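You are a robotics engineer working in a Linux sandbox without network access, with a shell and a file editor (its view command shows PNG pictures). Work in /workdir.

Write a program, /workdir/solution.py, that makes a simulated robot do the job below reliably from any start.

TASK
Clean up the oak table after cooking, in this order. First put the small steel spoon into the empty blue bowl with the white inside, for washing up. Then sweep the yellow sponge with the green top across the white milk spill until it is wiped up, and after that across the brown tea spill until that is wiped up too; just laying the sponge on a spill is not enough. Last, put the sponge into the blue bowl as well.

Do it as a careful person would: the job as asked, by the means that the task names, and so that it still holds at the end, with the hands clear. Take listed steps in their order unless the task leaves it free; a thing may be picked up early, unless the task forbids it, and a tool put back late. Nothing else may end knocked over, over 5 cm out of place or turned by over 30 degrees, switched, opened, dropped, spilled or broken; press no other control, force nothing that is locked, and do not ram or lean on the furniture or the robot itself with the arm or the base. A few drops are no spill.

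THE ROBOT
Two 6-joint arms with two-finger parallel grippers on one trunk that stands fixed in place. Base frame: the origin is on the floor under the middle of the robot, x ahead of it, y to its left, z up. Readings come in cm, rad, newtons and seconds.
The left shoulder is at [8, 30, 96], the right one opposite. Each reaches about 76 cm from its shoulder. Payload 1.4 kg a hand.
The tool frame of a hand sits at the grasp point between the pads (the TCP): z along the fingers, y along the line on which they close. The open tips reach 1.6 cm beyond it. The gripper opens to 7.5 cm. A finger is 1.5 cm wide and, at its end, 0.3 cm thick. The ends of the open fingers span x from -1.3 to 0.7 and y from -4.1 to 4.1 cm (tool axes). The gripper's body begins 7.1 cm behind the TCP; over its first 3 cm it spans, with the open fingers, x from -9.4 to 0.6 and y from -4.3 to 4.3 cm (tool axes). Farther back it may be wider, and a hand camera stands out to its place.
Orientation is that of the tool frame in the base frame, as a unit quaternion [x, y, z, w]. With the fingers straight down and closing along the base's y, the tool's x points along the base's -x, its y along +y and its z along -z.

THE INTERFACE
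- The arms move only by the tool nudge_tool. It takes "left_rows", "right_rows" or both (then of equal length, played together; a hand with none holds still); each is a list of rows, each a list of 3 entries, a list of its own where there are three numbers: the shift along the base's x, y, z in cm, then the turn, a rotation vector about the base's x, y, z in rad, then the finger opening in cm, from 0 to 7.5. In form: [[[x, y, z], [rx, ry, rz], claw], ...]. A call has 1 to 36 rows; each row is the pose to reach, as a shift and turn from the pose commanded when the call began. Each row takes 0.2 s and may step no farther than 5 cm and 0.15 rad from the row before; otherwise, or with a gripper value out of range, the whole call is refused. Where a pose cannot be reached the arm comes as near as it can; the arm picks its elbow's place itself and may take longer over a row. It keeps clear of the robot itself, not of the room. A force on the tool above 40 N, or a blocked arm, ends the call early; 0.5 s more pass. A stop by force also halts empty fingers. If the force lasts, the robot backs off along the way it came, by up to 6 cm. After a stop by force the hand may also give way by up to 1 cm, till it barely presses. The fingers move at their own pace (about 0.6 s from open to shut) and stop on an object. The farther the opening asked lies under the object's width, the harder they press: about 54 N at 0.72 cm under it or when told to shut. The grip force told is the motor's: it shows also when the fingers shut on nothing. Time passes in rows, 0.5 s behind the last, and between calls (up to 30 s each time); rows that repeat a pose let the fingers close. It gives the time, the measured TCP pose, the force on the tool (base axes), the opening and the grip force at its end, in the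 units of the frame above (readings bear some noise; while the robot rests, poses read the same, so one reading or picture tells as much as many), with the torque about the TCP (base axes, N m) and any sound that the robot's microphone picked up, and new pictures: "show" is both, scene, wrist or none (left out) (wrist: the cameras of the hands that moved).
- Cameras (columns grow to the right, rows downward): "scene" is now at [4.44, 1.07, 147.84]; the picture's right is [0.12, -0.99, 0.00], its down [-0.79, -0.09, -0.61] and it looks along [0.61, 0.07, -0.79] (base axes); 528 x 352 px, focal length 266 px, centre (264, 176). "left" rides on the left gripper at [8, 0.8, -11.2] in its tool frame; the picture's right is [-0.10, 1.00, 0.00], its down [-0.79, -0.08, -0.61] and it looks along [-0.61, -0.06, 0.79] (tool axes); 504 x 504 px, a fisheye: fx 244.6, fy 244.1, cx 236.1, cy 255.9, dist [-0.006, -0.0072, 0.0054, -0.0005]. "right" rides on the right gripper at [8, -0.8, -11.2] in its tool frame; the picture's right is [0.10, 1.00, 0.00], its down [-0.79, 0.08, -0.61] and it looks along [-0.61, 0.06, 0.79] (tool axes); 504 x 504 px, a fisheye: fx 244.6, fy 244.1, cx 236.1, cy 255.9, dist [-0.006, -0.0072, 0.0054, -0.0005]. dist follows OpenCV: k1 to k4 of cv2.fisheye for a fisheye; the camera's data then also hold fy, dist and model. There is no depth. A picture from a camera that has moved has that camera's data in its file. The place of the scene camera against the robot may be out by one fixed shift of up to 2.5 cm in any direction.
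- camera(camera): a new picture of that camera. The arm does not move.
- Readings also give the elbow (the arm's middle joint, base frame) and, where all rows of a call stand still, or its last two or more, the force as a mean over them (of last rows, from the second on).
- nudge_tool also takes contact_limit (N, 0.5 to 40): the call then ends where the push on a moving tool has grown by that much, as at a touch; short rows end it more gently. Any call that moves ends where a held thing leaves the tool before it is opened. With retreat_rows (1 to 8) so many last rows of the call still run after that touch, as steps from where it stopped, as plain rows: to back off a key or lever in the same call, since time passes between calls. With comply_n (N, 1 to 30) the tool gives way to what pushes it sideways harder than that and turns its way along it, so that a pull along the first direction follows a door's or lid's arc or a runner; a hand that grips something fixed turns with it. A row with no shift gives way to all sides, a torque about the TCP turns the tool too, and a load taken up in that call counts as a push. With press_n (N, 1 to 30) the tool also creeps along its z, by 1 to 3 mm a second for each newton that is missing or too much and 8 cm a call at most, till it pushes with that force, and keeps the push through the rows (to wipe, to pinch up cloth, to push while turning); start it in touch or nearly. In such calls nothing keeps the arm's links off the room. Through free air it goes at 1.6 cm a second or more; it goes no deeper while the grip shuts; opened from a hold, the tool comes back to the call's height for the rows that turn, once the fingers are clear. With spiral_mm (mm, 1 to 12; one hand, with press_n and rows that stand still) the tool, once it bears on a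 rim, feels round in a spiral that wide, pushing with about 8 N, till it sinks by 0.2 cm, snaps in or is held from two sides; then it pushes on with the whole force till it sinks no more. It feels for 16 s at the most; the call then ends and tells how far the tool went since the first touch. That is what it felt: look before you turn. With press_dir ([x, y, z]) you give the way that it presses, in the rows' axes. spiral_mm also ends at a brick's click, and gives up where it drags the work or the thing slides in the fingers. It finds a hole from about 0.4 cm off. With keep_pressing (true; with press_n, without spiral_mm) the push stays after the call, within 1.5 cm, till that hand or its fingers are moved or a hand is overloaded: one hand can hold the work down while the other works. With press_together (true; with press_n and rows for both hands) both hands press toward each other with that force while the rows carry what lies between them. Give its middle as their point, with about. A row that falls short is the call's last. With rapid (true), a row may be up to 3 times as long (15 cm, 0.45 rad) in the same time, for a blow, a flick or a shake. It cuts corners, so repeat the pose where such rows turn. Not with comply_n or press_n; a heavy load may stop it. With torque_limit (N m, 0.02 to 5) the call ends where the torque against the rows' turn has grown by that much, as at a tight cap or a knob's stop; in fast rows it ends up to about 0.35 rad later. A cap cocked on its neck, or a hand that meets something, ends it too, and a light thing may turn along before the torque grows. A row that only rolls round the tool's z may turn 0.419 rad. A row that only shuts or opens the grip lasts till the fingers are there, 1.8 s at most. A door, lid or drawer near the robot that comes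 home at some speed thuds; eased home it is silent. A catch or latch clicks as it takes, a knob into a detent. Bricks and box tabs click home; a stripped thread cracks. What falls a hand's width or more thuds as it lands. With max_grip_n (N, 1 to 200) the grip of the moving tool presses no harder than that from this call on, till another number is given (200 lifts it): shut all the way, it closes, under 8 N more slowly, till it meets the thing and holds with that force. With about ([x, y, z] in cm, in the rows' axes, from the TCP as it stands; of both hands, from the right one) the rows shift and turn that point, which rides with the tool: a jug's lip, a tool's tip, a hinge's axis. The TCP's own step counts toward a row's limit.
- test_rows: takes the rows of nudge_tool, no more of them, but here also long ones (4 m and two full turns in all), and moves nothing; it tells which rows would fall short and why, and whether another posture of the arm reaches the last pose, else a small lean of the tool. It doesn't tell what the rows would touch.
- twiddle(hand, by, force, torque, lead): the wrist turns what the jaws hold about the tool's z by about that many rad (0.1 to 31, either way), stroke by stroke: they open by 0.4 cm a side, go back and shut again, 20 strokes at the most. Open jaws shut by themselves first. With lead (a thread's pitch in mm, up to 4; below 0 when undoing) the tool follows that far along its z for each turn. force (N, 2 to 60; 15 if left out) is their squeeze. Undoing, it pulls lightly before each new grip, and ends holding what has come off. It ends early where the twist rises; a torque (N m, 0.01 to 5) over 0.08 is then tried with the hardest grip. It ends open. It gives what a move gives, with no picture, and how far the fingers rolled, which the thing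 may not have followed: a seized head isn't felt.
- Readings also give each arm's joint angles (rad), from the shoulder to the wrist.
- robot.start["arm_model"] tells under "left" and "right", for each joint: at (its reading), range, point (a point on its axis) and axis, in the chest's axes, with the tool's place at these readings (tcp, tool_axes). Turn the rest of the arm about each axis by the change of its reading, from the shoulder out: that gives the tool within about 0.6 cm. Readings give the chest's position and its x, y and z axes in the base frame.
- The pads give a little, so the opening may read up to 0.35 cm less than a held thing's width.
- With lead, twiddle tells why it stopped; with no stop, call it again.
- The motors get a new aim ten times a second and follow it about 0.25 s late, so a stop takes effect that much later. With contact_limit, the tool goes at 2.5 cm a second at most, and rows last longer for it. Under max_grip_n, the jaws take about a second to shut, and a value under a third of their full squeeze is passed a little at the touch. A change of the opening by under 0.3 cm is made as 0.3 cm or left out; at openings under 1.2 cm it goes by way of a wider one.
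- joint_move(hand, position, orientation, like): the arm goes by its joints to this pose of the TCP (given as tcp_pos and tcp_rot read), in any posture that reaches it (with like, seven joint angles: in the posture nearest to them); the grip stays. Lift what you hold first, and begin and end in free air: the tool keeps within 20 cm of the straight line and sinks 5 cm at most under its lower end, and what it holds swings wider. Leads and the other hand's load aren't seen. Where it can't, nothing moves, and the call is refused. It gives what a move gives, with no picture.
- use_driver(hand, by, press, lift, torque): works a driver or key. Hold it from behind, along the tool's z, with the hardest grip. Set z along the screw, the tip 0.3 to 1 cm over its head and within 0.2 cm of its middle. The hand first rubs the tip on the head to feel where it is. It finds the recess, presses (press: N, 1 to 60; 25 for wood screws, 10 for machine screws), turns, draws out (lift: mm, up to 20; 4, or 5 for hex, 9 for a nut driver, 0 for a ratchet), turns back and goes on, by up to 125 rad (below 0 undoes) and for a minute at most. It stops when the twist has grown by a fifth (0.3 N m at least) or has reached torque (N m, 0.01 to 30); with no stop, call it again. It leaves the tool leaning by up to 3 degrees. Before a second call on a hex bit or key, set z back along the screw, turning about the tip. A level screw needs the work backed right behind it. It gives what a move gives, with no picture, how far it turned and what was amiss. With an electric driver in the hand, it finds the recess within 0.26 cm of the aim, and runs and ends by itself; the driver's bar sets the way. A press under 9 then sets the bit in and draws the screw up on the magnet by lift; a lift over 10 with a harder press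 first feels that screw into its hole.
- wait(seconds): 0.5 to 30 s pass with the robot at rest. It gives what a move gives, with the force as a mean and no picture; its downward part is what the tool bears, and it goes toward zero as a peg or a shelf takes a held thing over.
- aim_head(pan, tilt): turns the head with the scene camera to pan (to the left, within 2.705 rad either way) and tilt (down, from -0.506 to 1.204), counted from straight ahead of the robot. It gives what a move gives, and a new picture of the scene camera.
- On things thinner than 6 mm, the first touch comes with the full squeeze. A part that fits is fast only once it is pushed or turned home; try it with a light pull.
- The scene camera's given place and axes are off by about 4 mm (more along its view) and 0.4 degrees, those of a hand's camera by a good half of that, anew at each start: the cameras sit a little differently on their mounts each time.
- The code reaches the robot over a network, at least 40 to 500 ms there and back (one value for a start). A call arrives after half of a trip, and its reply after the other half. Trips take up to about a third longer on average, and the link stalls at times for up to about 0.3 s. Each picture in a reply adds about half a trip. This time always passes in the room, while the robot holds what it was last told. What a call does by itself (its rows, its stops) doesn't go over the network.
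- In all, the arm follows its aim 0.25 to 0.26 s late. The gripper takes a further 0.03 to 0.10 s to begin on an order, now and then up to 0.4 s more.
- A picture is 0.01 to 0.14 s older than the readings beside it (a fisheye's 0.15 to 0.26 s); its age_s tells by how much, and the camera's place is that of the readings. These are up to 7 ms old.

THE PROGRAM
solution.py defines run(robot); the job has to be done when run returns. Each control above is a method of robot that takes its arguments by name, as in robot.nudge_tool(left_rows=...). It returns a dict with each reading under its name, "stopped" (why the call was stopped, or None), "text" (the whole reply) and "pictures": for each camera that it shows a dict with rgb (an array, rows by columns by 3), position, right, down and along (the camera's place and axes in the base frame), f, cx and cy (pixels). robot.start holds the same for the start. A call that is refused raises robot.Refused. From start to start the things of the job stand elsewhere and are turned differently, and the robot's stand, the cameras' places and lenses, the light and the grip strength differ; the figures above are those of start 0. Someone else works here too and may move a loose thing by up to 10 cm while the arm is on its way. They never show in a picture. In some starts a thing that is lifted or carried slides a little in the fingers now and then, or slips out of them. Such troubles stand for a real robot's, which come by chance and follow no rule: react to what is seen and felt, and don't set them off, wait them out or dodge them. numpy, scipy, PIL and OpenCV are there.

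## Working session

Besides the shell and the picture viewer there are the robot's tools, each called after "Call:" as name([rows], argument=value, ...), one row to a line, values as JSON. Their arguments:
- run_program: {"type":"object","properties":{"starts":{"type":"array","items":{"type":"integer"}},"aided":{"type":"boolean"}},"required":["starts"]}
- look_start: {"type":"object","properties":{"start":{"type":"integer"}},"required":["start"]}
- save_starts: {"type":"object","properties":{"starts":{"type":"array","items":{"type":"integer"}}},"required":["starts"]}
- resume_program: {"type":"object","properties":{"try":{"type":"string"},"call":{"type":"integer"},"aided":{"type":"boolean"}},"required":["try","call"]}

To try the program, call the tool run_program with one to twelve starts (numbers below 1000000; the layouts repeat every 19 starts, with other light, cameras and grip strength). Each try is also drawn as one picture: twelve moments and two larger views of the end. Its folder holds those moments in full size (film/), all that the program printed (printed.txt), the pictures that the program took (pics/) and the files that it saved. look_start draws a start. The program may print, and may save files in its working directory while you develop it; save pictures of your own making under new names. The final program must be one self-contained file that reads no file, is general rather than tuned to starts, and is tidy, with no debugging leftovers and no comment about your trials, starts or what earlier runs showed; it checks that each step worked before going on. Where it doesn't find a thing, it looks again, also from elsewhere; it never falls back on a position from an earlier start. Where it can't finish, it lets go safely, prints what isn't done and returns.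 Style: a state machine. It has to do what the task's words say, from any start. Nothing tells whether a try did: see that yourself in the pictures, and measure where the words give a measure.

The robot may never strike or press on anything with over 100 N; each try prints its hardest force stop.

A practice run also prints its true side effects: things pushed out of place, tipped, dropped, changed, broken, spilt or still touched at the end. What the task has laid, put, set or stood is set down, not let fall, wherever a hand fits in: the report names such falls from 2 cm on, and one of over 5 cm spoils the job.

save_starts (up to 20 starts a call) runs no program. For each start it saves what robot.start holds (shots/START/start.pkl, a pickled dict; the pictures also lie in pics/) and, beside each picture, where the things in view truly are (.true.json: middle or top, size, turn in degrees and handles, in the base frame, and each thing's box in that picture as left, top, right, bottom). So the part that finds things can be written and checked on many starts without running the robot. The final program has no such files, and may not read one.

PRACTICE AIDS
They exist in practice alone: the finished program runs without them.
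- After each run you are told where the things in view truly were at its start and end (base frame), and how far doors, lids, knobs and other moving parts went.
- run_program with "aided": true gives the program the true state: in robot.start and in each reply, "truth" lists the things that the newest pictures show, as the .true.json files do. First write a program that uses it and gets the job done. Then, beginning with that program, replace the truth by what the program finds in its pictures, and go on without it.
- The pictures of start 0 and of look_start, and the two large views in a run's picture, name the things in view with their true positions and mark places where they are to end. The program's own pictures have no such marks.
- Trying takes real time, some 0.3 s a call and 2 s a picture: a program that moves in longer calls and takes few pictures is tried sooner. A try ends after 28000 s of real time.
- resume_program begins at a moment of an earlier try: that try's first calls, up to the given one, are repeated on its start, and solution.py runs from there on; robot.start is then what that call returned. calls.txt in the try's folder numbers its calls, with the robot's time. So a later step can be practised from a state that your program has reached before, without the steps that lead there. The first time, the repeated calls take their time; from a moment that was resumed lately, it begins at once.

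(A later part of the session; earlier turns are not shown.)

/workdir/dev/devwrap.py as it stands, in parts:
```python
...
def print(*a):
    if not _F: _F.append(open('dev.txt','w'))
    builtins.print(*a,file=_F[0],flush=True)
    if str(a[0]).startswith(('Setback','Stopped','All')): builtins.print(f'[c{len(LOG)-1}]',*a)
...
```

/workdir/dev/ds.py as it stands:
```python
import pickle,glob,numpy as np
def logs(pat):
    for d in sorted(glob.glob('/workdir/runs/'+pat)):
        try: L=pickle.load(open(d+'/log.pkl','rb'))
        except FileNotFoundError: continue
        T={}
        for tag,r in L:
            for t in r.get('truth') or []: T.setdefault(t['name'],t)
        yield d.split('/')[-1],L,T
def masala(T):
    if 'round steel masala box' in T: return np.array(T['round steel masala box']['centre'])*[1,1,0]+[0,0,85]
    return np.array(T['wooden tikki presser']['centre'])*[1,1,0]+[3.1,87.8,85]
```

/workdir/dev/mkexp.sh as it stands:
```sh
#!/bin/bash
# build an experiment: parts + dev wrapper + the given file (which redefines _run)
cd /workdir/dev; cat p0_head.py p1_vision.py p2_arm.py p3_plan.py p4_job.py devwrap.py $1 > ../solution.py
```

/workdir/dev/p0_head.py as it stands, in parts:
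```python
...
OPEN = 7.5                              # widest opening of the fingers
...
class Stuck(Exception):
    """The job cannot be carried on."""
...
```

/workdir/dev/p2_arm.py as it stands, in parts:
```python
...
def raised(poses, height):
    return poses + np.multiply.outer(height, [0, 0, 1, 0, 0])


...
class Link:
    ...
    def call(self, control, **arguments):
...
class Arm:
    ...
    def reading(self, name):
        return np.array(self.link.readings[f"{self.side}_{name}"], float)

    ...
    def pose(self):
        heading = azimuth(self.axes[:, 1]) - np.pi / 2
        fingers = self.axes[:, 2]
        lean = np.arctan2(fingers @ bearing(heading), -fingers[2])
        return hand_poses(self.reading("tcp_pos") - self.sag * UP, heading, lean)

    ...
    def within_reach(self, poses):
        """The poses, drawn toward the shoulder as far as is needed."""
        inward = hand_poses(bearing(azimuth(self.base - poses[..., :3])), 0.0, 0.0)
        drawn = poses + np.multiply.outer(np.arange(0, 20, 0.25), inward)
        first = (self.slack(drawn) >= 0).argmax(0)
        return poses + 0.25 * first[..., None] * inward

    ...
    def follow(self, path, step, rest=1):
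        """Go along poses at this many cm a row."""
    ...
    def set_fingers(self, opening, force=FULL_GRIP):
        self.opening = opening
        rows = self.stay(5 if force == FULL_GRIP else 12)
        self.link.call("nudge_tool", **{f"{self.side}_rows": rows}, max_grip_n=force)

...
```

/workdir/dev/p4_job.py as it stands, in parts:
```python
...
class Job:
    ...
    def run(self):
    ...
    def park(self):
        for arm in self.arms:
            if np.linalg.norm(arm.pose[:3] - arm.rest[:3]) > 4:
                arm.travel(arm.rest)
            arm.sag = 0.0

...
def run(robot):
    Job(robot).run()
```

View /tmp/a.png

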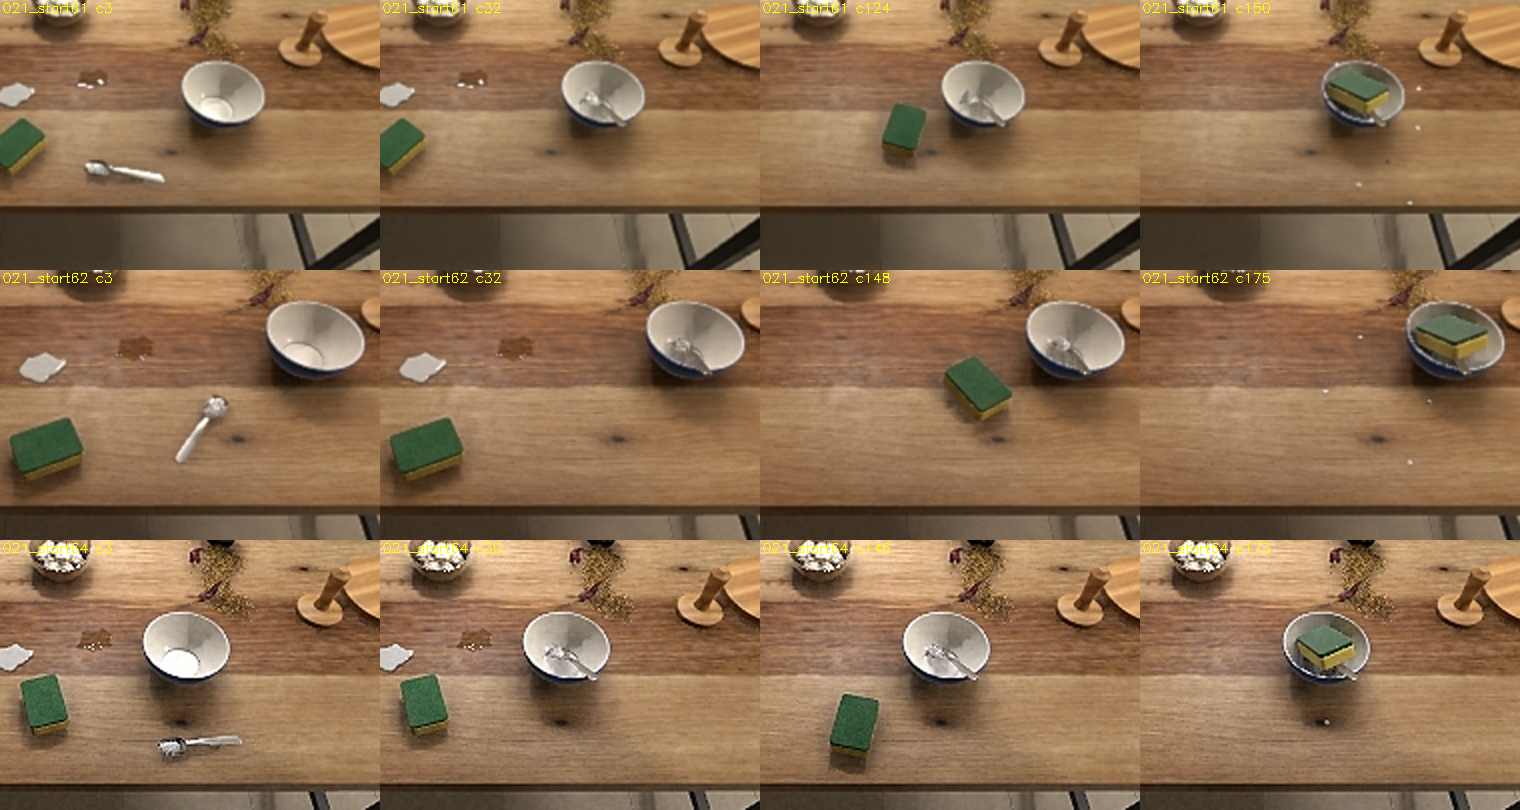

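```bash
cd /workdir/dev; for s in 61 62 64 58; do echo == $s; tac ../runs/021_start$s/dev.txt | awk '/STATE stow/{print; exit} {print}' | tac | grep -v 'seen\|spills\|# ' | head -14 | sed 's/  */ /g' | cut -c1-150; done; cat > t32.py <<'E'
from ds import *; import sys
for pat in sys.argv[1:]:
  for n,L,T in logs(pat):
    print(n); last=None
    for k,(tag,r) in enumerate(L):
        if k<len(L)-45: continue
        d={t['name']:t for t in r.get('truth') or []}
        if 'steel spice spoon' in d:
            s=d['steel spice spoon']; print('  ',k,tag,s['centre'],s.get('size'),'sponge',d.get('sponge',{}).get('centre'),d.get('sponge',{}).get('size'))
E
python3 t32.py 021_start61 021_start62 021_start58
```

```text
== 61
STATE stow call 140 sponge
 c141 t277.2 r n11 d[-0.5 -0.1 -1.8] -> [ 51.46 -22.32 97.86] h39 l31 F[-2.0, 0.4, -2.1] j1.32 op4.87 g5.0 
 c142 t278.5 r n3 d[ 0. -0.1 -2.5] -> [ 51.49 -22.4 95.6 ] h40 l30 F[4.5, 1.0, 3.8] j1.37 op4.87 g5.3 
 c144 t280.0 r n2 d[-0. -0. -1.9] -> [ 51.52 -22.41 93.82] h40 l30 F[2.4, -0.1, 2.3] j1.44 op4.87 g5.4 
 c145 t281.0 r n2 d[-0.1 -0. -2. ] -> [ 51.8 -22.38 92.32] h40 l31 F[2.8, -0.8, 4.2] j1.50 op4.87 g5.5 
 c147 t283.3 r n5 d[0 0 0] -> [ 51.78 -22.37 92.15] h40 l31 F[-1.6, 0.8, 1.0] j1.51 op7.48 g0.2 
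 c148 t285.4 r n7 d[0. 0. 6.] -> [ 51.36 -22.44 97.28] h40 l30 F[-4.1, -0.4, -2.9] j1.30 op7.48 g0.0 
STATE survey call 148 sponge
 c149 t289.1 r n15 d[-23.4 -22.6 6.5] -> [ 28.29 -44.9 103.15] h-28 l17 F[-0.8, 3.2, -4.8] j1.71 op7.48 g0.0 
All is done.
== 62
STATE stow call 164 sponge
 c165 t335.9 r n2 d[ 0.4 -0. -1.7] -> [ 56.9 -35.95 97.81] h20 l30 F[-0.8, -0.5, 1.4] j0.91 op4.76 g5.5 
 c166 t337.0 r n2 d[ 0. -0.1 -1.9] -> [ 57.01 -35.91 95.57] h20 l30 F[-2.0, 0.5, -0.2] j1.01 op4.76 g5.5 
 c167 t338.1 r n2 d[-0.1 -0.1 -1.4] -> [ 56.97 -36. 93.8 ] h20 l30 F[5.4, -2.3, 1.0] j1.09 op4.76 g5.5 
 c169 t339.9 r n2 d[-0.1 -0. -1.6] -> [ 57.03 -36.09 92.34] h20 l30 F[7.9, -1.9, 1.3] j1.16 op4.79 g5.8 
 c170 t341.0 r n2 d[-0.1 0.1 -1.7] -> [ 57.39 -36.1 91.17] h20 l31 F[8.5, -2.2, 3.4] j1.22 op4.79 g5.4 
 c172 t343.4 r n5 d[0 0 0] -> [ 57.22 -36.05 90.94] h20 l31 F[3.8, -0.9, 0.4] j1.24 op7.48 g0.0 
 c173 t345.6 r n7 d[0. 0. 6.] -> [ 56.71 -36.07 96.21] h20 l30 F[-1.9, 1.4, -1.8] j0.99 op7.48 g0.2 
STATE survey call 173 sponge
 c174 t349.1 r n14 d[-28.7 -8.9 6.3] -> [ 28.13 -44.92 102.76] h-28 l17 F[2.4, -1.2, -0.4] j1.73 op7.48 g0.0 
All is done.
== 64
STATE stow call 162 sponge
 c163 t312.5 r n4 d[ 0.7 -1.3 -1. ] -> [ 49.41 -14.34 98.38] h20 l15 F[5.1, 2.3, 2.7] j0.73 op4.62 g5.7 
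 c164 t313.5 r n2 d[ 0.3 0. -1.9] -> [ 49.71 -14.31 96.32] h20 l15 F[-3.1, 1.2, 0.5] j0.85 op4.62 g5.8 
 c165 t314.6 r n2 d[-0. 0. -1.7] -> [ 49.71 -14.29 94.64] h20 l15 F[12.3, 4.5, 3.8] j0.98 op4.62 g5.8 
 c167 t315.9 r n2 d[-0. -0. -1.8] -> [ 49.83 -14.28 93.13] h20 l16 F[9.2, 3.7, 3.3] j1.04 op4.62 g4.9 
 c168 t317.1 r n3 d[-0.1 -0. -2.1] -> [ 49.96 -14.28 91.52] h20 l16 F[7.1, 2.6, 2.9] j1.12 op4.62 g5.5 
 c170 t319.2 r n5 d[0 0 0] -> [ 49.96 -14.3 91.51] h20 l16 F[2.8, 1.7, 0.6] j1.12 op7.5 g0.1 
 c171 t321.2 r n7 d[0. 0. 6.] -> [ 49.65 -14.41 97.61] h20 l16 F[-4.0, -2.2, -2.4] j0.84 op7.5 g0.1 
STATE survey call 171 sponge
 c172 t325.6 r n19 d[-21.6 -30.6 5.4] -> [ 28.13 -44.95 102.33] h-29 l16 F[1.6, 0.9, -2.4] j1.73 op7.5 g0.0 
All is done.
== 58
STATE stow call 135 sponge
 c136 t262.8 r n2 d[ 0.5 0.8 -1. ] -> [ 49.19 -28.94 97.67] h0 l45 F[-3.1, -1.7, -0.4] j1.90 op4.94 g4.8 
 c137 t263.8 r n2 d[ 0. 0.1 -1.7] -> [ 49.41 -28.79 96.35] h0 l46 F[0.7, -0.2, 3.2] j1.94 op4.94 g4.7 
 c138 t265.0 r n3 d[-0.2 -0. -2. ] -> [ 49.33 -28.74 94.32] h0 l45 F[0.6, -0.4, 1.5] j2.00 op4.94 g5.1 
 c140 t266.3 r n2 d[-0.1 -0.1 -1.7] -> [ 49.32 -28.79 92.7 ] h-0 l45 F[1.3, -0.9, 3.3] j2.04 op4.94 g4.7 
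 c141 t267.3 r n2 d[-0.1 -0. -1.9] -> [ 49.41 -28.74 91.1 ] h-0 l46 F[-1.0, -0.5, 2.4] j2.09 op4.94 g5.1 
 c143 t269.3 r n5 d[0 0 0] -> [ 49.37 -28.75 91.02] h-0 l46 F[-0.8, -0.4, 2.7] j2.10 op7.5 g0.0 
 c144 t271.3 r n7 d[0. 0. 6.] -> [ 49.04 -28.73 95.51] h-0 l44 F[-0.1, -0.5, -2.2] j1.96 op7.5 g0.0 
STATE survey call 144 sponge
 c145 t274.1 r n11 d[-21. -16.3 7.2] -> [ 28.15 -44.96 103.2 ] h-29 l18 F[1.6, 0.0, -1.6] j1.72 op7.5 g0.1 
All is done.
021_start61
   106 wipe [49.3, -22.7, 89.5] [14.0, 3.3, 1.3] sponge [56.8, -5.0, 86.9] None
   107 wipe [49.3, -22.7, 89.5] [14.0, 3.3, 1.3] sponge [56.5, -5.0, 87.6] None
   108 wipe [49.3, -22.7, 89.5] [14.0, 3.3, 1.3] sponge [67.4, 6.8, 90.4] None
   109 wipe [49.3, -22.7, 89.5] [14.0, 3.3, 1.3] sponge [67.4, 7.1, 88.4] None
   110 wipe [49.3, -22.7, 89.5] [14.0, 3.3, 1.3] sponge [67.8, 7.3, 87.3] None
   111 wipe [49.3, -22.7, 89.5] [14.0, 3.3, 1.3] sponge [68.2, 7.2, 86.7] None
   112 wipe [49.3, -22.7, 89.5] [14.0, 3.3, 1.3] sponge [69.6, 4.7, 86.6] None
   113 wipe [49.3, -22.7, 89.5] [14.0, 3.3, 1.3] sponge [69.4, 5.6, 86.7] None
   114 wipe [49.3, -22.7, 89.5] [14.0, 3.3, 1.3] sponge [68.9, 7.0, 86.7] None
   115 wipe [49.3, -22.7, 89.5] [14.0, 3.3, 1.3] sponge [68.2, 8.1, 86.8] None
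   116 wipe [49.3, -22.7, 89.5] [14.0, 3.3, 1.3] sponge [68.1, 8.3, 87.6] None
   117 set_down [49.3, -22.7, 89.5] [14.0, 3.3, 1.3] sponge [46.6, -7.2, 90.7] None
   118 set_down [49.3, -22.7, 89.5] [14.0, 3.3, 1.3] sponge [46.6, -7.3, 88.2] None
   119 set_down [49.3, -22.7, 89.5] [14.0, 3.3, 1.3] sponge [46.5, -7.7, 87.1] None
   120 set_down [49.3, -22.7, 89.5] [14.0, 3.3, 1.3] sponge [46.6, -7.8, 86.7] None
   121 set_down [49.3, -22.7, 89.5] [14.0, 3.3, 1.3] sponge [46.6, -7.8, 86.6] None
   122 set_down [49.3, -22.7, 89.5] [14.0, 3.3, 1.3] sponge [46.6, -7.8, 86.6] None
   123 survey [49.3, -22.7, 89.5] [14.0, 3.3, 1.3] sponge [46.6, -7.8, 86.6] None
   124 survey [49.3, -22.7, 89.5] [14.0, 3.3, 1.3] sponge [46.6, -7.8, 86.6] None
   125 pick [49.3, -22.7, 89.5] [14.0, 3.3, 1.3] sponge [46.6, -7.8, 86.6] None
   126 pick [49.3, -22.7, 89.5] [14.0, 3.3, 1.3] sponge [46.6, -7.8, 86.6] None
   127 pick [49.3, -22.7, 89.5] [14.0, 3.3, 1.3] sponge [46.6, -7.8, 86.6] None
   128 pick [49.3, -22.7, 89.5] [14.0, 3.3, 1.3] sponge [46.6, -7.8, 86.6] None
   129 pick [49.3, -22.7, 89.5] [14.0, 3.3, 1.3] sponge [46.6, -7.8, 86.6] None
   130 grip [49.3, -22.7, 89.5] [14.0, 3.3, 1.3] sponge [46.6, -7.8, 86.6] None
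   131 grip [49.3, -22.7, 89.5] [14.0, 3.3, 1.3] sponge [46.6, -7.8, 86.6] None
   132 grip [49.3, -22.7, 89.5] [14.0, 3.3, 1.3] sponge [46.6, -7.8, 86.6] None
   133 grip [49.3, -22.7, 89.5] [14.0, 3.3, 1.3] sponge [46.6, -7.8, 86.6] None
   134 grip [49.3, -22.7, 89.5] [14.0, 3.3, 1.3] sponge [46.6, -7.8, 86.6] None
   135 grip [49.3, -22.7, 89.5] [14.0, 3.3, 1.3] sponge [46.7, -7.9, 86.6] None
   136 grip [49.3, -22.7, 89.5] [14.0, 3.3, 1.3] sponge [46.6, -8.0, 89.2] None
   137 over_bowl [49.4, -22.7, 89.5] [14.0, 3.3, 1.3] sponge [56.4, -28.0, 99.0] None
   138 over_bowl [49.4, -22.7, 89.5] [14.0, 3.3, 1.3] sponge [56.4, -28.0, 99.0] None
   139 over_bowl [49.4, -22.7, 89.5] [14.0, 3.3, 1.3] sponge [53.2, -23.2, 97.5] None
   140 over_bowl [49.4, -22.7, 89.5] [14.0, 3.3, 1.3] sponge [53.2, -23.2, 97.5] None
   141 stow [49.4, -22.7, 89.5] [14.0, 3.3, 1.3] sponge [52.6, -21.5, 96.3] None
   142 stow [49.4, -22.7, 89.5] [14.0, 3.3, 1.3] sponge [52.5, -21.5, 94.0] None
   143 stow [49.4, -22.7, 89.5] [14.0, 3.3, 1.3] sponge [52.5, -21.5, 93.9] None
   144 stow [49.4, -22.7, 89.5] [14.0, 3.3, 1.3] sponge [52.6, -21.5, 92.2] None
   145 stow [49.4, -22.8, 89.5] [14.0, 3.3, 1.3] sponge [52.8, -21.5, 90.9] None
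   146 stow [49.4, -22.8, 89.5] [14.0, 3.3, 1.3] sponge [52.8, -21.5, 90.9] None
   147 stow [49.4, -22.7, 89.5] [14.0, 3.3, 1.3] sponge [52.6, -21.6, 90.7] None
   148 stow [49.3, -22.7, 89.5] [14.0, 3.3, 1.3] sponge [52.6, -21.6, 90.7] None
   149 survey [49.3, -22.7, 89.5] [14.0, 3.3, 1.3] sponge [52.6, -21.6, 90.7] None
   150 survey [49.3, -22.7, 89.5] [14.0, 3.3, 1.3] sponge [52.6, -21.6, 90.7] None
021_start62
   131 pick [55.4, -35.6, 89.5] [14.0, 3.3, 1.3] sponge [57.7, -20.1, 86.6] None
   132 pick [55.4, -35.6, 89.5] [14.0, 3.3, 1.3] sponge [57.7, -20.1, 86.6] None
   133 pick [55.4, -35.6, 89.5] [14.0, 3.3, 1.3] sponge [57.7, -20.1, 86.6] None
   134 grip [55.4, -35.6, 89.5] [14.0, 3.3, 1.3] sponge [57.7, -20.1, 86.6] None
   135 grip [55.4, -35.6, 89.5] [14.0, 3.3, 1.3] sponge [57.7, -20.1, 86.6] None
   136 grip [55.4, -35.6, 89.5] [14.0, 3.3, 1.3] sponge [57.7, -20.1, 86.6] None
   137 grip [55.4, -35.6, 89.5] [14.0, 3.3, 1.3] sponge [57.7, -20.1, 86.6] None
   138 grip [55.4, -35.6, 89.5] [14.0, 3.3, 1.3] sponge [57.7, -20.1, 86.6] None
   139 grip [55.4, -35.6, 89.5] [14.0, 3.3, 1.3] sponge [57.7, -20.1, 86.7] None
   140 grip [55.4, -35.6, 89.5] [14.0, 3.3, 1.3] sponge [57.4, -20.2, 88.7] None
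   141 set_down [55.4, -35.6, 89.5] [14.0, 3.3, 1.3] sponge [51.4, -20.5, 89.5] None
   142 set_down [55.4, -35.6, 89.5] [14.0, 3.3, 1.3] sponge [51.0, -20.4, 88.6] None
   143 set_down [55.4, -35.6, 89.5] [14.0, 3.3, 1.3] sponge [51.2, -20.3, 87.8] None
   144 set_down [55.4, -35.6, 89.5] [14.0, 3.3, 1.3] sponge [51.2, -20.3, 86.7] None
   145 set_down [55.4, -35.6, 89.5] [14.0, 3.3, 1.3] sponge [51.2, -20.3, 86.6] None
   146 set_down [55.4, -35.6, 89.5] [14.0, 3.3, 1.3] sponge [51.2, -20.3, 86.6] None
   147 survey [55.4, -35.6, 89.5] [14.0, 3.3, 1.3] sponge [51.2, -20.3, 86.6] None
   148 survey [55.4, -35.6, 89.5] [14.0, 3.3, 1.3] sponge [51.2, -20.3, 86.6] None
   149 pick [55.4, -35.6, 89.5] [14.0, 3.3, 1.3] sponge [51.2, -20.3, 86.6] None
   150 pick [55.4, -35.6, 89.5] [14.0, 3.3, 1.3] sponge [51.2, -20.3, 86.6] None
   151 pick [55.4, -35.6, 89.5] [14.0, 3.3, 1.3] sponge [51.2, -20.3, 86.6] None
   152 pick [55.4, -35.6, 89.5] [14.0, 3.3, 1.3] sponge [51.2, -20.3, 86.6] None
   153 pick [55.4, -35.6, 89.5] [14.0, 3.3, 1.3] sponge [51.2, -20.3, 86.6] None
   154 pick [55.4, -35.6, 89.5] [14.0, 3.3, 1.3] sponge [51.2, -20.3, 86.6] None
   155 grip [55.4, -35.6, 89.5] [14.0, 3.3, 1.3] sponge [51.2, -20.3, 86.6] None
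   156 grip [55.4, -35.6, 89.5] [14.0, 3.3, 1.3] sponge [51.2, -20.3, 86.6] None
   157 grip [55.4, -35.6, 89.5] [14.0, 3.3, 1.3] sponge [51.2, -20.3, 86.6] None
   158 grip [55.4, -35.6, 89.5] [14.0, 3.3, 1.3] sponge [51.2, -20.3, 86.6] None
   159 grip [55.4, -35.6, 89.5] [14.0, 3.3, 1.3] sponge [51.2, -20.3, 86.6] None
   160 grip [55.4, -35.6, 89.5] [14.0, 3.3, 1.3] sponge [51.2, -20.3, 86.6] None
   161 grip [55.4, -35.6, 89.5] [14.0, 3.3, 1.3] sponge [51.2, -20.2, 86.6] None
   162 grip [55.4, -35.6, 89.5] [14.0, 3.3, 1.3] sponge [51.2, -20.2, 89.6] None
   163 over_bowl [55.4, -35.6, 89.5] [14.0, 3.3, 1.3] sponge [57.6, -35.8, 99.3] None
   164 over_bowl [55.4, -35.6, 89.5] [14.0, 3.3, 1.3] sponge [57.6, -35.8, 99.3] None
   165 stow [55.4, -35.6, 89.5] [14.0, 3.3, 1.3] sponge [58.0, -35.8, 97.7] None
   166 stow [55.4, -35.6, 89.5] [14.0, 3.3, 1.3] sponge [58.1, -35.8, 95.5] None
   167 stow [55.4, -35.6, 89.5] [14.0, 3.3, 1.3] sponge [58.1, -35.8, 93.7] None
   168 stow [55.4, -35.6, 89.5] [14.0, 3.3, 1.3] sponge [58.1, -35.8, 93.7] None
   169 stow [55.4, -35.6, 89.5] [14.0, 3.3, 1.3] sponge [58.2, -35.9, 92.3] None
   170 stow [55.4, -35.7, 89.5] [14.0, 3.3, 1.3] sponge [58.5, -36.0, 91.3] None
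   171 stow [55.4, -35.6, 89.5] [14.0, 3.3, 1.3] sponge [58.5, -36.0, 91.3] None
   172 stow [55.3, -35.6, 89.5] [14.0, 3.3, 1.3] sponge [58.7, -35.8, 90.6] None
   173 stow [55.4, -35.6, 89.5] [14.0, 3.3, 1.3] sponge [58.7, -35.7, 90.6] None
   174 survey [55.3, -35.6, 89.6] [14.0, 3.3, 1.3] sponge [58.7, -35.7, 90.6] None
   175 survey [55.3, -35.6, 89.5] [14.0, 3.3, 1.3] sponge [58.7, -35.7, 90.6] None
021_start58
   102 wipe [54.1, -28.4, 89.6] [14.0, 3.3, 1.3] sponge [52.4, -9.3, 87.9] None
   103 wipe [54.1, -28.4, 89.6] [14.0, 3.3, 1.3] sponge [63.0, 1.7, 90.3] None
   104 wipe [54.1, -28.4, 89.6] [14.0, 3.3, 1.3] sponge [62.9, 2.2, 88.9] None
   105 wipe [54.1, -28.4, 89.6] [14.0, 3.3, 1.3] sponge [62.8, 2.6, 86.8] None
   106 wipe [54.1, -28.4, 89.6] [14.0, 3.3, 1.3] sponge [63.1, 2.5, 86.6] None
   107 wipe [54.1, -28.4, 89.6] [14.0, 3.3, 1.3] sponge [64.2, 0.4, 86.6] None
   108 wipe [54.1, -28.4, 89.6] [14.0, 3.3, 1.3] sponge [63.9, 2.6, 86.7] None
   109 wipe [54.1, -28.4, 89.6] [14.0, 3.3, 1.3] sponge [63.4, 3.5, 87.4] None
   110 set_down [54.1, -28.4, 89.6] [14.0, 3.3, 1.3] sponge [54.8, 10.4, 87.7] None
   111 set_down [54.1, -28.4, 89.6] [14.0, 3.3, 1.3] sponge [54.2, 10.0, 86.9] None
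   112 set_down [54.1, -28.4, 89.6] [14.0, 3.3, 1.3] sponge [54.3, 9.8, 86.6] None
   113 set_down [54.1, -28.4, 89.6] [14.0, 3.3, 1.3] sponge [54.4, 9.8, 86.6] None
   114 set_down [54.1, -28.4, 89.6] [14.0, 3.3, 1.3] sponge [54.4, 9.8, 86.6] None
   115 survey [54.1, -28.4, 89.6] [14.0, 3.3, 1.3] sponge [54.4, 9.8, 86.6] None
   116 survey [54.1, -28.4, 89.6] [14.0, 3.3, 1.3] sponge [54.4, 9.8, 86.6] None
   117 pick [54.1, -28.4, 89.6] [14.0, 3.3, 1.3] sponge [54.4, 9.8, 86.6] None
   118 pick [54.1, -28.4, 89.6] [14.0, 3.3, 1.3] sponge [54.4, 9.8, 86.6] None
   119 pick [54.1, -28.4, 89.6] [14.0, 3.3, 1.3] sponge [54.4, 9.8, 86.6] None
   120 pick [54.1, -28.4, 89.6] [14.0, 3.3, 1.3] sponge [54.4, 9.8, 86.6] None
   121 pick [54.1, -28.4, 89.6] [14.0, 3.3, 1.3] sponge [54.4, 9.8, 86.6] None
   122 pick [54.1, -28.4, 89.6] [14.0, 3.3, 1.3] sponge [54.4, 9.8, 86.6] None
   123 pick [54.1, -28.4, 89.6] [14.0, 3.3, 1.3] sponge [54.4, 9.8, 86.6] None
   124 grip [54.1, -28.4, 89.6] [14.0, 3.3, 1.3] sponge [54.4, 9.8, 86.6] None
   125 grip [54.1, -28.4, 89.6] [14.0, 3.3, 1.3] sponge [54.4, 9.8, 86.6] None
   126 grip [54.1, -28.4, 89.6] [14.0, 3.3, 1.3] sponge [54.4, 9.8, 86.6] None
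   127 grip [54.1, -28.4, 89.6] [14.0, 3.3, 1.3] sponge [54.4, 9.8, 86.6] None
   128 grip [54.1, -28.4, 89.6] [14.0, 3.3, 1.3] sponge [54.4, 9.8, 86.6] None
   129 grip [54.1, -28.4, 89.6] [14.0, 3.3, 1.3] sponge [54.4, 9.9, 86.7] None
   130 grip [54.1, -28.4, 89.6] [14.0, 3.3, 1.3] sponge [54.3, 9.8, 88.4] None
   131 over_bowl [54.1, -28.4, 89.6] [14.0, 3.3, 1.3] sponge [42.6, -27.4, 100.3] None
   132 over_bowl [54.1, -28.4, 89.6] [14.0, 3.3, 1.3] sponge [42.0, -27.6, 99.1] None
   133 over_bowl [54.1, -28.4, 89.6] [14.0, 3.3, 1.3] sponge [42.0, -27.6, 99.1] None
   134 over_bowl [54.1, -28.4, 89.6] [14.0, 3.3, 1.3] sponge [51.3, -29.4, 97.7] None
   135 over_bowl [54.1, -28.4, 89.6] [14.0, 3.3, 1.3] sponge [51.3, -29.4, 97.7] None
   136 stow [54.1, -28.4, 89.6] [14.0, 3.3, 1.3] sponge [51.7, -29.0, 96.9] None
   137 stow [54.1, -28.4, 89.6] [14.0, 3.3, 1.3] sponge [51.9, -28.8, 95.7] None
   138 stow [54.1, -28.4, 89.6] [14.0, 3.3, 1.3] sponge [51.9, -28.8, 93.6] None
   139 stow [54.1, -28.4, 89.6] [14.0, 3.3, 1.3] sponge [51.9, -28.8, 93.6] None
   140 stow [54.2, -28.4, 89.6] [14.0, 3.3, 1.3] sponge [51.9, -28.7, 92.2] None
   141 stow [54.3, -28.4, 89.6] [14.0, 3.3, 1.3] sponge [51.9, -28.7, 91.2] None
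   142 stow [54.3, -28.4, 89.6] [14.0, 3.3, 1.3] sponge [51.9, -28.7, 91.2] None
   143 stow [54.3, -28.4, 89.6] [14.0, 3.3, 1.3] sponge [51.3, -28.6, 90.3] None
   144 stow [54.3, -28.4, 89.6] [14.0, 3.3, 1.3] sponge [51.3, -28.6, 90.3] None
   145 survey [54.3, -28.4, 89.6] [14.0, 3.3, 1.3] sponge [51.3, -28.6, 90.3] None
   146 survey [54.3, -28.4, 89.6] [14.0, 3.3, 1.3] sponge [51.3, -28.6, 90.3] None
```

```bash
cd /workdir/dev; cat > x1.py <<'E'
def _run(robot):
    j=Job(robot); a=j.arms[1]; a.opening=0.0
    def snap(tag):
        NOW[0]=tag; r=j.link.call('camera',camera='scene'); T={t['name']:t for t in r['truth']}
        builtins.print(tag,a.pose[2].round(1),T.get('sponge',{}).get('centre'),T.get('steel spice spoon',{}).get('centre'),a.reading('ft_force'))
    snap('s0'); p=a.pose
    for k,d in enumerate((1.4,2.0,2.6,3.2)):
        a.follow(raised(p,-d),1.0,rest=0); snap(f'd{d}')
    a.set_fingers(OPEN); snap('open')
    a.follow(a.within_reach(raised(a.pose, np.linspace(0, 6, 7))), 1.2); snap('up')
    j.park(); snap('park')
E
./mkexp.sh x1.py; cat > t33.py <<'E'
from ds import *; import cv2,sys
for n,L,T in logs(sys.argv[1]):
    ims=[]
    for k,(t,r) in enumerate(L[1:]):
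        p=(r.get('pictures') or {}).get('scene')
        if p is None: continue
        im=cv2.resize(p['rgb'][110:245,215:405],None,fx=2,fy=2,interpolation=cv2.INTER_CUBIC); cv2.putText(im,t,(2,12),0,0.45,(255,255,0)); ims.append(im)
while len(ims)%4: ims.append(ims[0]*0)
cv2.imwrite('/tmp/a.png',np.vstack([np.hstack(ims[k:k+4]) for k in range(0,len(ims),4)])[...,::-1])
E
```

```text
(no output)
```

Call:
resume_program(try="021_start62", call=168, aided=true)

```text
start 62: the program ran to its end; ended at 354 s after 15 calls; force stops 0; side effects: none; picture: runs/022_start62/film.png
truly, at the start (base frame, cm): steel spice spoon middle [44.3, -17.2, 85.6], turned 145.0 degrees; cereal bowl middle [58.0, -35.8, 88.4], turned -55.0 degrees; sponge middle [40.1, 5.9, 86.6]; salt cup middle [65.6, 35.2, 86.8], turned -90.0 degrees; red chilli powder cup middle [69.0, 28.3, 86.8], turned -90.0 degrees; round steel masala box middle [71.1, 34.3, 86.7], turned -90.0 degrees; turmeric cup middle [69.8, 41.1, 86.8], turned -90.0 degrees; long dried red chilli middle [73.9, -31.5, 85.5], turned -90.0 degrees; coriander powder cup middle [75.7, 29.6, 86.8], turned -90.0 degrees; dry mango powder cup middle [75.6, 37.0, 86.8], turned -90.0 degrees; wooden tikki presser middle [68.0, -53.5, 90.8], turned -90.0 degrees
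truly, at the end (base frame, cm): steel spice spoon middle [55.4, -35.6, 89.5], turned 175.0 degrees; cereal bowl middle [58.0, -35.8, 88.4], turned -55.0 degrees; sponge middle [58.7, -35.8, 90.6]; salt cup middle [65.6, 35.2, 86.8], turned -90.0 degrees; wooden tikki presser middle [68.0, -53.5, 90.8], turned -90.0 degrees
truly, parts that move: hob's higher key slides from 0 (shut) to 2 (open) mm: -0 at the start, -0 to -0 on the way, -0 at the end
s0 93.8 [58.1, -35.8, 93.7] [55.4, -35.6, 89.5] [ 4.7 -0.7  2.6]
d1.4 92.5 [58.2, -35.9, 92.4] [55.4, -35.6, 89.5] [ 0.8 -0.5  0.6]
d2.0 92.0 [58.3, -35.9, 92.0] [55.4, -35.7, 89.5] [ 5.  -1.2  2. ]
d2.6 91.6 [58.3, -36.0, 91.7] [55.4, -35.6, 89.5] [ 8.3 -2.4  3.2]
d3.2 91.2 [58.4, -36.0, 91.3] [55.3, -35.6, 89.5] [ 7.1 -0.7  2.6]
open 90.8 [58.7, -35.8, 90.6] [55.4, -35.6, 89.5] [2.2 0.1 2.8]
up 95.7 [58.7, -35.8, 90.6] [55.4, -35.6, 89.5] [-2.9  1.3 -1.4]
park 102.9 [58.7, -35.8, 90.6] [55.4, -35.6, 89.5] [-0.9  0.9 -1.5]
```

```bash
cd /workdir/dev; python3 t33.py '022*'
```

```text
(no output)
```

View /tmp/a.png

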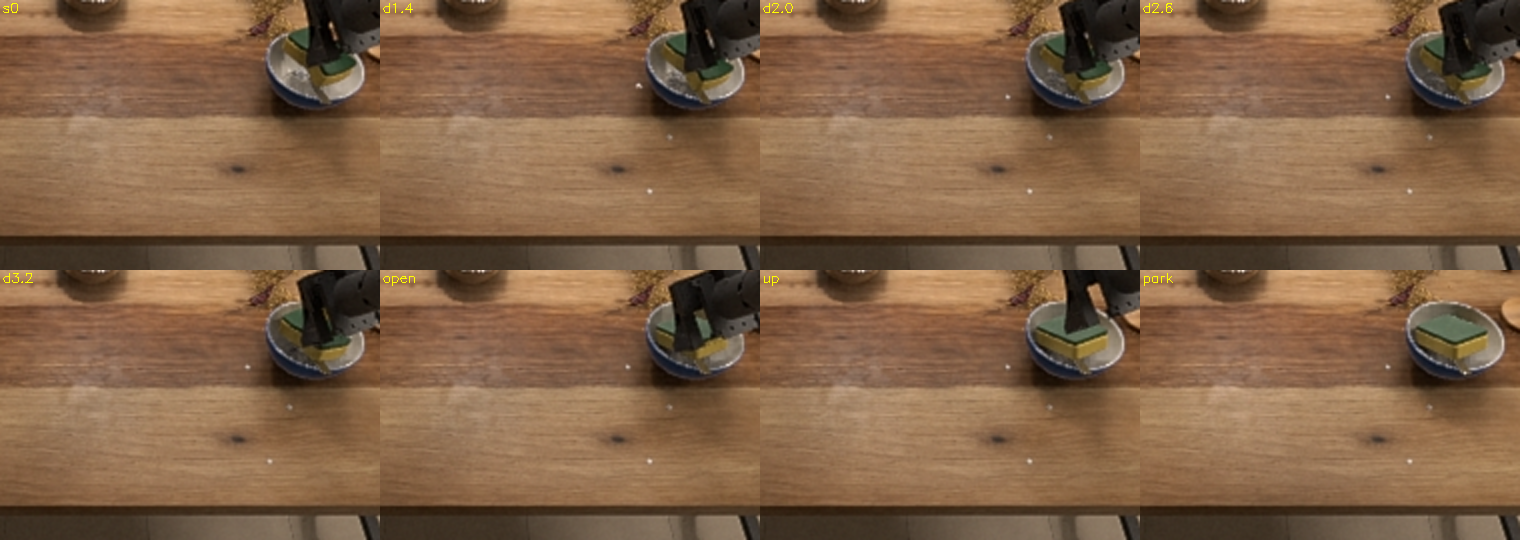

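```bash
cd /workdir/dev; sed -i 's/a.follow(raised(p,-d),1.0,rest=0)/a.follow(raised(p,-d),0.15,rest=0)/; s/(1.4,2.0,2.6,3.2)/(0.7,1.4,2.0,3.0)/' x1.py; ./mkexp.sh x1.py
```

```text
(no output)
```

Call:
resume_program(try="021_start62", call=168, aided=true)

```text
start 62: the program ran to its end; ended at 357 s after 15 calls; force stops 0; side effects: none; picture: runs/023_start62/film.png
truly, at the start (base frame, cm): steel spice spoon middle [44.3, -17.2, 85.6], turned 145.0 degrees; cereal bowl middle [58.0, -35.8, 88.4], turned -55.0 degrees; sponge middle [40.1, 5.9, 86.6]; salt cup middle [65.6, 35.2, 86.8], turned -90.0 degrees; red chilli powder cup middle [69.0, 28.3, 86.8], turned -90.0 degrees; round steel masala box middle [71.1, 34.3, 86.7], turned -90.0 degrees; turmeric cup middle [69.8, 41.1, 86.8], turned -90.0 degrees; long dried red chilli middle [73.9, -31.5, 85.5], turned -90.0 degrees; coriander powder cup middle [75.7, 29.6, 86.8], turned -90.0 degrees; dry mango powder cup middle [75.6, 37.0, 86.8], turned -90.0 degrees; wooden tikki presser middle [68.0, -53.5, 90.8], turned -90.0 degrees
truly, at the end (base frame, cm): steel spice spoon middle [55.4, -35.6, 89.5], turned 175.0 degrees; cereal bowl middle [58.0, -35.8, 88.4], turned -55.0 degrees; sponge middle [58.7, -35.8, 90.6]; salt cup middle [65.6, 35.2, 86.8], turned -90.0 degrees; wooden tikki presser middle [68.0, -53.5, 90.8], turned -90.0 degrees
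s0 93.8 [58.1, -35.8, 93.7] [55.4, -35.6, 89.5] [ 3.9 -1.2  1.6]
d0.7 93.1 [58.1, -35.9, 92.9] [55.4, -35.6, 89.5] [ 5.9 -0.6  1.3]
d1.4 92.6 [58.2, -35.9, 92.5] [55.4, -35.6, 89.5] [ 3.9 -0.1  2. ]
d2.0 92.0 [58.4, -36.0, 92.0] [55.4, -35.7, 89.5] [ 4.2 -1.   2.3]
d3.0 91.3 [58.5, -36.0, 91.4] [55.3, -35.6, 89.5] [ 5.2 -1.1  2.7]
open 91.2 [58.7, -35.8, 90.6] [55.4, -35.6, 89.5] [ 4.5 -0.3  1.3]
up 96.3 [58.7, -35.8, 90.6] [55.4, -35.6, 89.5] [-2.8  1.9 -1.9]
park 103.0 [58.7, -35.8, 90.6] [55.4, -35.6, 89.5] [ 1.   0.2 -1.7]
```

```bash
cd /workdir/dev; python3 t33.py '023*'
```

```text
(no output)
```

View /tmp/a.png

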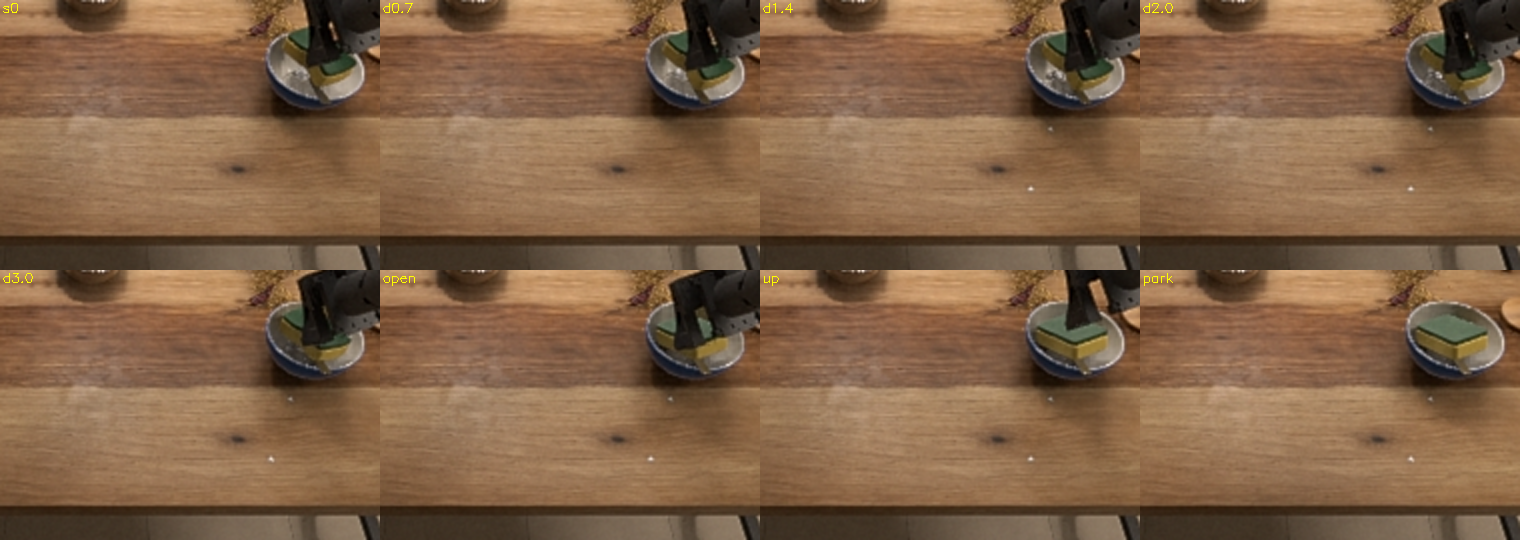

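```bash
cd /workdir/dev; cat > x1.py <<'E'
def _run(robot):
    global find_sponge, find_spill, find_spoon, find_bowl
    j=Job(robot); mode=int(round(robot.start['truth'][0]['centre'][0]*10)) if 0 else None
    T={t['name']:t for t in robot.start['truth']}; sx=T['sponge']['centre'][0]
    fs,fp,fo,fb=find_sponge,find_spill,find_spoon,find_bowl
    if abs(sx-48.3)<.2:   # 57: the head camera finds no sponge at first
        find_sponge=lambda v,b=None: None if v.tcp is None and j.attempts['attempts to wipe up the milk']<1 and 'spoon' not in j.open_steps else fs(v,b)
    if abs(sx-33.8)<.2:   # 58: no spoon from the head
        find_spoon=lambda v,*a: None if v.tcp is None and not j.attempts else fo(v,*a)
    if abs(sx-44.7)<.2:   # 59: stuck with the spoon over the bowl
        def stow(): raise Stuck('of a test')
        j.stow=stow
    if abs(sx-44.0)<.2:   # 60: no bowl from the head
        find_bowl=lambda v,*a: None if v.tcp is None and not j.attempts else fb(v,*a)
    if abs(sx-43.1)<.2:   # 61: no tea at all
        find_spill=lambda t,n,k: None if n=='tea' else fp(t,n,k)
    if abs(sx-40.1)<.2:   # 62: tea only from a hand
        vs=j.views; cur=[None]
        def views():
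            for v in vs(): cur[0]=v; yield v
        j.views=views
        find_spill=lambda t,n,k: None if n=='tea' and cur[0].tcp is None else fp(t,n,k)
    j.run()
E
./mkexp.sh x1.py
```

```text
(no output)
```

Call:
run_program(starts=[57,58,59,60,61,62], aided=true)

```text
start 57: the program ran to its end; ended at 299 s after 142 calls; force stops 0; side effects: none; picture: runs/024_start57/film.png
truly, at the start (base frame, cm): steel spice spoon middle [43.5, 3.7, 85.6], turned 16.0 degrees; cereal bowl middle [50.5, -25.2, 88.4], turned -78.0 degrees; sponge middle [48.3, 24.6, 86.6]; salt cup middle [70.6, 45.2, 86.8], turned -90.0 degrees; red chilli powder cup middle [74.0, 38.3, 86.8], turned -90.0 degrees; round steel masala box middle [76.1, 44.3, 86.7], turned -90.0 degrees; turmeric cup middle [74.8, 51.1, 86.8], turned -90.0 degrees; coriander powder cup middle [80.7, 39.6, 86.8], turned -90.0 degrees; dry mango powder cup middle [80.6, 47.0, 86.8], turned -90.0 degrees; wooden tikki presser middle [73.0, -43.5, 90.8], turned -90.0 degrees
truly, at the end (base frame, cm): steel spice spoon middle [53.6, -24.6, 89.6], turned 15.0 degrees; cereal bowl middle [50.5, -25.2, 88.4], turned -78.0 degrees; sponge middle [50.6, -25.2, 90.3]
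[c142] All is done.

start 58: the program ran to its end; ended at 284 s after 149 calls; force stops 0; side effects: none; picture: runs/024_start58/film.png
truly, at the start (base frame, cm): steel spice spoon middle [42.8, -6.2, 85.6], turned -39.0 degrees; cereal bowl middle [51.2, -28.6, 88.4], turned -109.0 degrees; sponge middle [33.8, 10.6, 86.6]; salt cup middle [60.6, 40.2, 86.8], turned -90.0 degrees; red chilli powder cup middle [64.0, 33.3, 86.8], turned -90.0 degrees; round steel masala box middle [66.1, 39.3, 86.7], turned -90.0 degrees; turmeric cup middle [64.8, 46.1, 86.8], turned -90.0 degrees; coriander powder cup middle [70.7, 34.6, 86.8], turned -90.0 degrees; dry mango powder cup middle [70.6, 42.0, 86.8], turned -90.0 degrees; wooden tikki presser middle [63.0, -48.5, 90.8], turned -90.0 degrees; long dried red chilli middle [68.9, -26.5, 85.5], turned -90.0 degrees; hob's higher key middle [75.0, 57.5, 90.8], slid to -0.0 (shut 0.0, open 0.2)
truly, at the end (base frame, cm): steel spice spoon middle [54.1, -28.4, 89.6], turned 8.0 degrees; cereal bowl middle [51.2, -28.6, 88.4], turned -109.0 degrees; sponge middle [51.2, -28.7, 90.3]; salt cup middle [60.6, 40.2, 86.8], turned -90.0 degrees; wooden tikki presser middle [63.0, -48.5, 90.8], turned -90.0 degrees; turmeric cup middle [64.8, 46.1, 86.8], turned -90.0 degrees; red chilli powder cup middle [64.0, 33.3, 86.8], turned -90.0 degrees; round steel masala box middle [66.1, 39.3, 86.7], turned -90.0 degrees
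truly, parts that move: hob's higher key slides from 0 (shut) to 2 (open) mm: -0 at the start, -0 to -0 on the way, -0 at the end
[c149] All is done.

start 59: the program ran to its end; ended at 60 s after 27 calls; force stops 0; side effects: sponge was laid on the spill, not wiped over it; picture: runs/024_start59/film.png
truly, at the start (base frame, cm): steel spice spoon middle [42.7, -1.5, 85.6], turned -88.0 degrees; cereal bowl middle [54.5, -30.2, 88.4], turned 159.0 degrees; sponge middle [44.7, 24.4, 86.6]; wooden tikki presser middle [73.0, -43.5, 90.8], turned -90.0 degrees; long dried red chilli middle [78.9, -21.5, 85.5], turned -90.0 degrees; salt cup middle [70.6, 45.2, 86.8], turned -90.0 degrees; red chilli powder cup middle [74.0, 38.3, 86.8], turned -90.0 degrees
truly, at the end (base frame, cm): steel spice spoon middle [46.8, -21.7, 85.6], turned -177.0 degrees; cereal bowl middle [54.5, -30.2, 88.4], turned 159.0 degrees; sponge middle [44.7, 24.4, 86.6]
[c27] Stopped, since of a test. Not done: put the spoon into the bowl; wipe up the milk; wipe up the tea; put the sponge into the bowl.

start 60: the program ran to its end; ended at 345 s after 183 calls; force stops 0; side effects: none; picture: runs/024_start60/film.png
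truly, at the start (base frame, cm): steel spice spoon middle [50.9, -16.4, 85.6], turned -53.0 degrees; cereal bowl middle [51.2, -34.6, 88.4], turned -33.0 degrees; sponge middle [44.0, 5.8, 86.6]; salt cup middle [65.6, 40.2, 86.8], turned -90.0 degrees; red chilli powder cup middle [69.0, 33.3, 86.8], turned -90.0 degrees; round steel masala box middle [71.1, 39.3, 86.7], turned -90.0 degrees; turmeric cup middle [69.8, 46.1, 86.8], turned -90.0 degrees; coriander powder cup middle [75.7, 34.6, 86.8], turned -90.0 degrees; dry mango powder cup middle [75.6, 42.0, 86.8], turned -90.0 degrees; wooden tikki presser middle [68.0, -48.5, 90.8], turned -90.0 degrees; long dried red chilli middle [73.9, -26.5, 85.5], turned -90.0 degrees
truly, at the end (base frame, cm): steel spice spoon middle [58.7, -38.7, 89.6], turned -12.0 degrees; cereal bowl middle [55.8, -38.1, 88.4], turned -34.0 degrees; sponge middle [55.9, -38.1, 90.3]; salt cup middle [65.6, 40.2, 86.8], turned -90.0 degrees; wooden tikki presser middle [68.0, -48.5, 90.8], turned -90.0 degrees
[c183] All is done.

start 61: the program ran to its end; ended at 45 s after 18 calls; force stops 0; side effects: sponge was laid on the spill, not wiped over it; picture: runs/024_start61/film.png
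truly, at the start (base frame, cm): steel spice spoon middle [38.1, -3.8, 85.6], turned -100.0 degrees; cereal bowl middle [51.9, -22.2, 88.4], turned -80.0 degrees; sponge middle [43.1, 15.6, 86.6]; salt cup middle [65.6, 45.2, 86.8], turned -90.0 degrees; red chilli powder cup middle [69.0, 38.3, 86.8], turned -90.0 degrees; round steel masala box middle [71.1, 44.3, 86.7], turned -90.0 degrees; turmeric cup middle [69.8, 51.1, 86.8], turned -90.0 degrees; coriander powder cup middle [75.7, 39.6, 86.8], turned -90.0 degrees; wooden tikki presser middle [68.0, -43.5, 90.8], turned -90.0 degrees; dry mango powder cup middle [75.6, 47.0, 86.8], turned -90.0 degrees; long dried red chilli middle [73.9, -21.5, 85.5], turned -90.0 degrees
truly, at the end (base frame, cm): steel spice spoon middle [38.1, -3.8, 85.6], turned -100.0 degrees; cereal bowl middle [51.9, -22.2, 88.4], turned -80.0 degrees; sponge middle [43.1, 15.6, 86.6]; salt cup middle [65.6, 45.2, 86.8], turned -90.0 degrees; wooden tikki presser middle [68.0, -43.5, 90.8], turned -90.0 degrees
[c18] Stopped, since the tea cannot be found. Not done: put the spoon into the bowl; wipe up the milk; wipe up the tea; put the sponge into the bowl.

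start 62: the program ran to its end; ended at 356 s after 174 calls; force stops 0; side effects: none; picture: runs/024_start62/film.png
truly, at the start (base frame, cm): steel spice spoon middle [44.3, -17.2, 85.6], turned 145.0 degrees; cereal bowl middle [58.0, -35.8, 88.4], turned -55.0 degrees; sponge middle [40.1, 5.9, 86.6]; salt cup middle [65.6, 35.2, 86.8], turned -90.0 degrees; red chilli powder cup middle [69.0, 28.3, 86.8], turned -90.0 degrees; round steel masala box middle [71.1, 34.3, 86.7], turned -90.0 degrees; turmeric cup middle [69.8, 41.1, 86.8], turned -90.0 degrees; long dried red chilli middle [73.9, -31.5, 85.5], turned -90.0 degrees; coriander powder cup middle [75.7, 29.6, 86.8], turned -90.0 degrees; dry mango powder cup middle [75.6, 37.0, 86.8], turned -90.0 degrees; wooden tikki presser middle [68.0, -53.5, 90.8], turned -90.0 degrees
truly, at the end (base frame, cm): steel spice spoon middle [55.3, -35.6, 89.5], turned 175.0 degrees; cereal bowl middle [58.0, -35.8, 88.4], turned -55.0 degrees; sponge middle [58.7, -35.7, 90.5]; salt cup middle [65.6, 35.2, 86.8], turned -90.0 degrees; wooden tikki presser middle [68.0, -53.5, 90.8], turned -90.0 degrees
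[c16] Setback: the right hand does not see the spoon as it was.
[c174] All is done.
```

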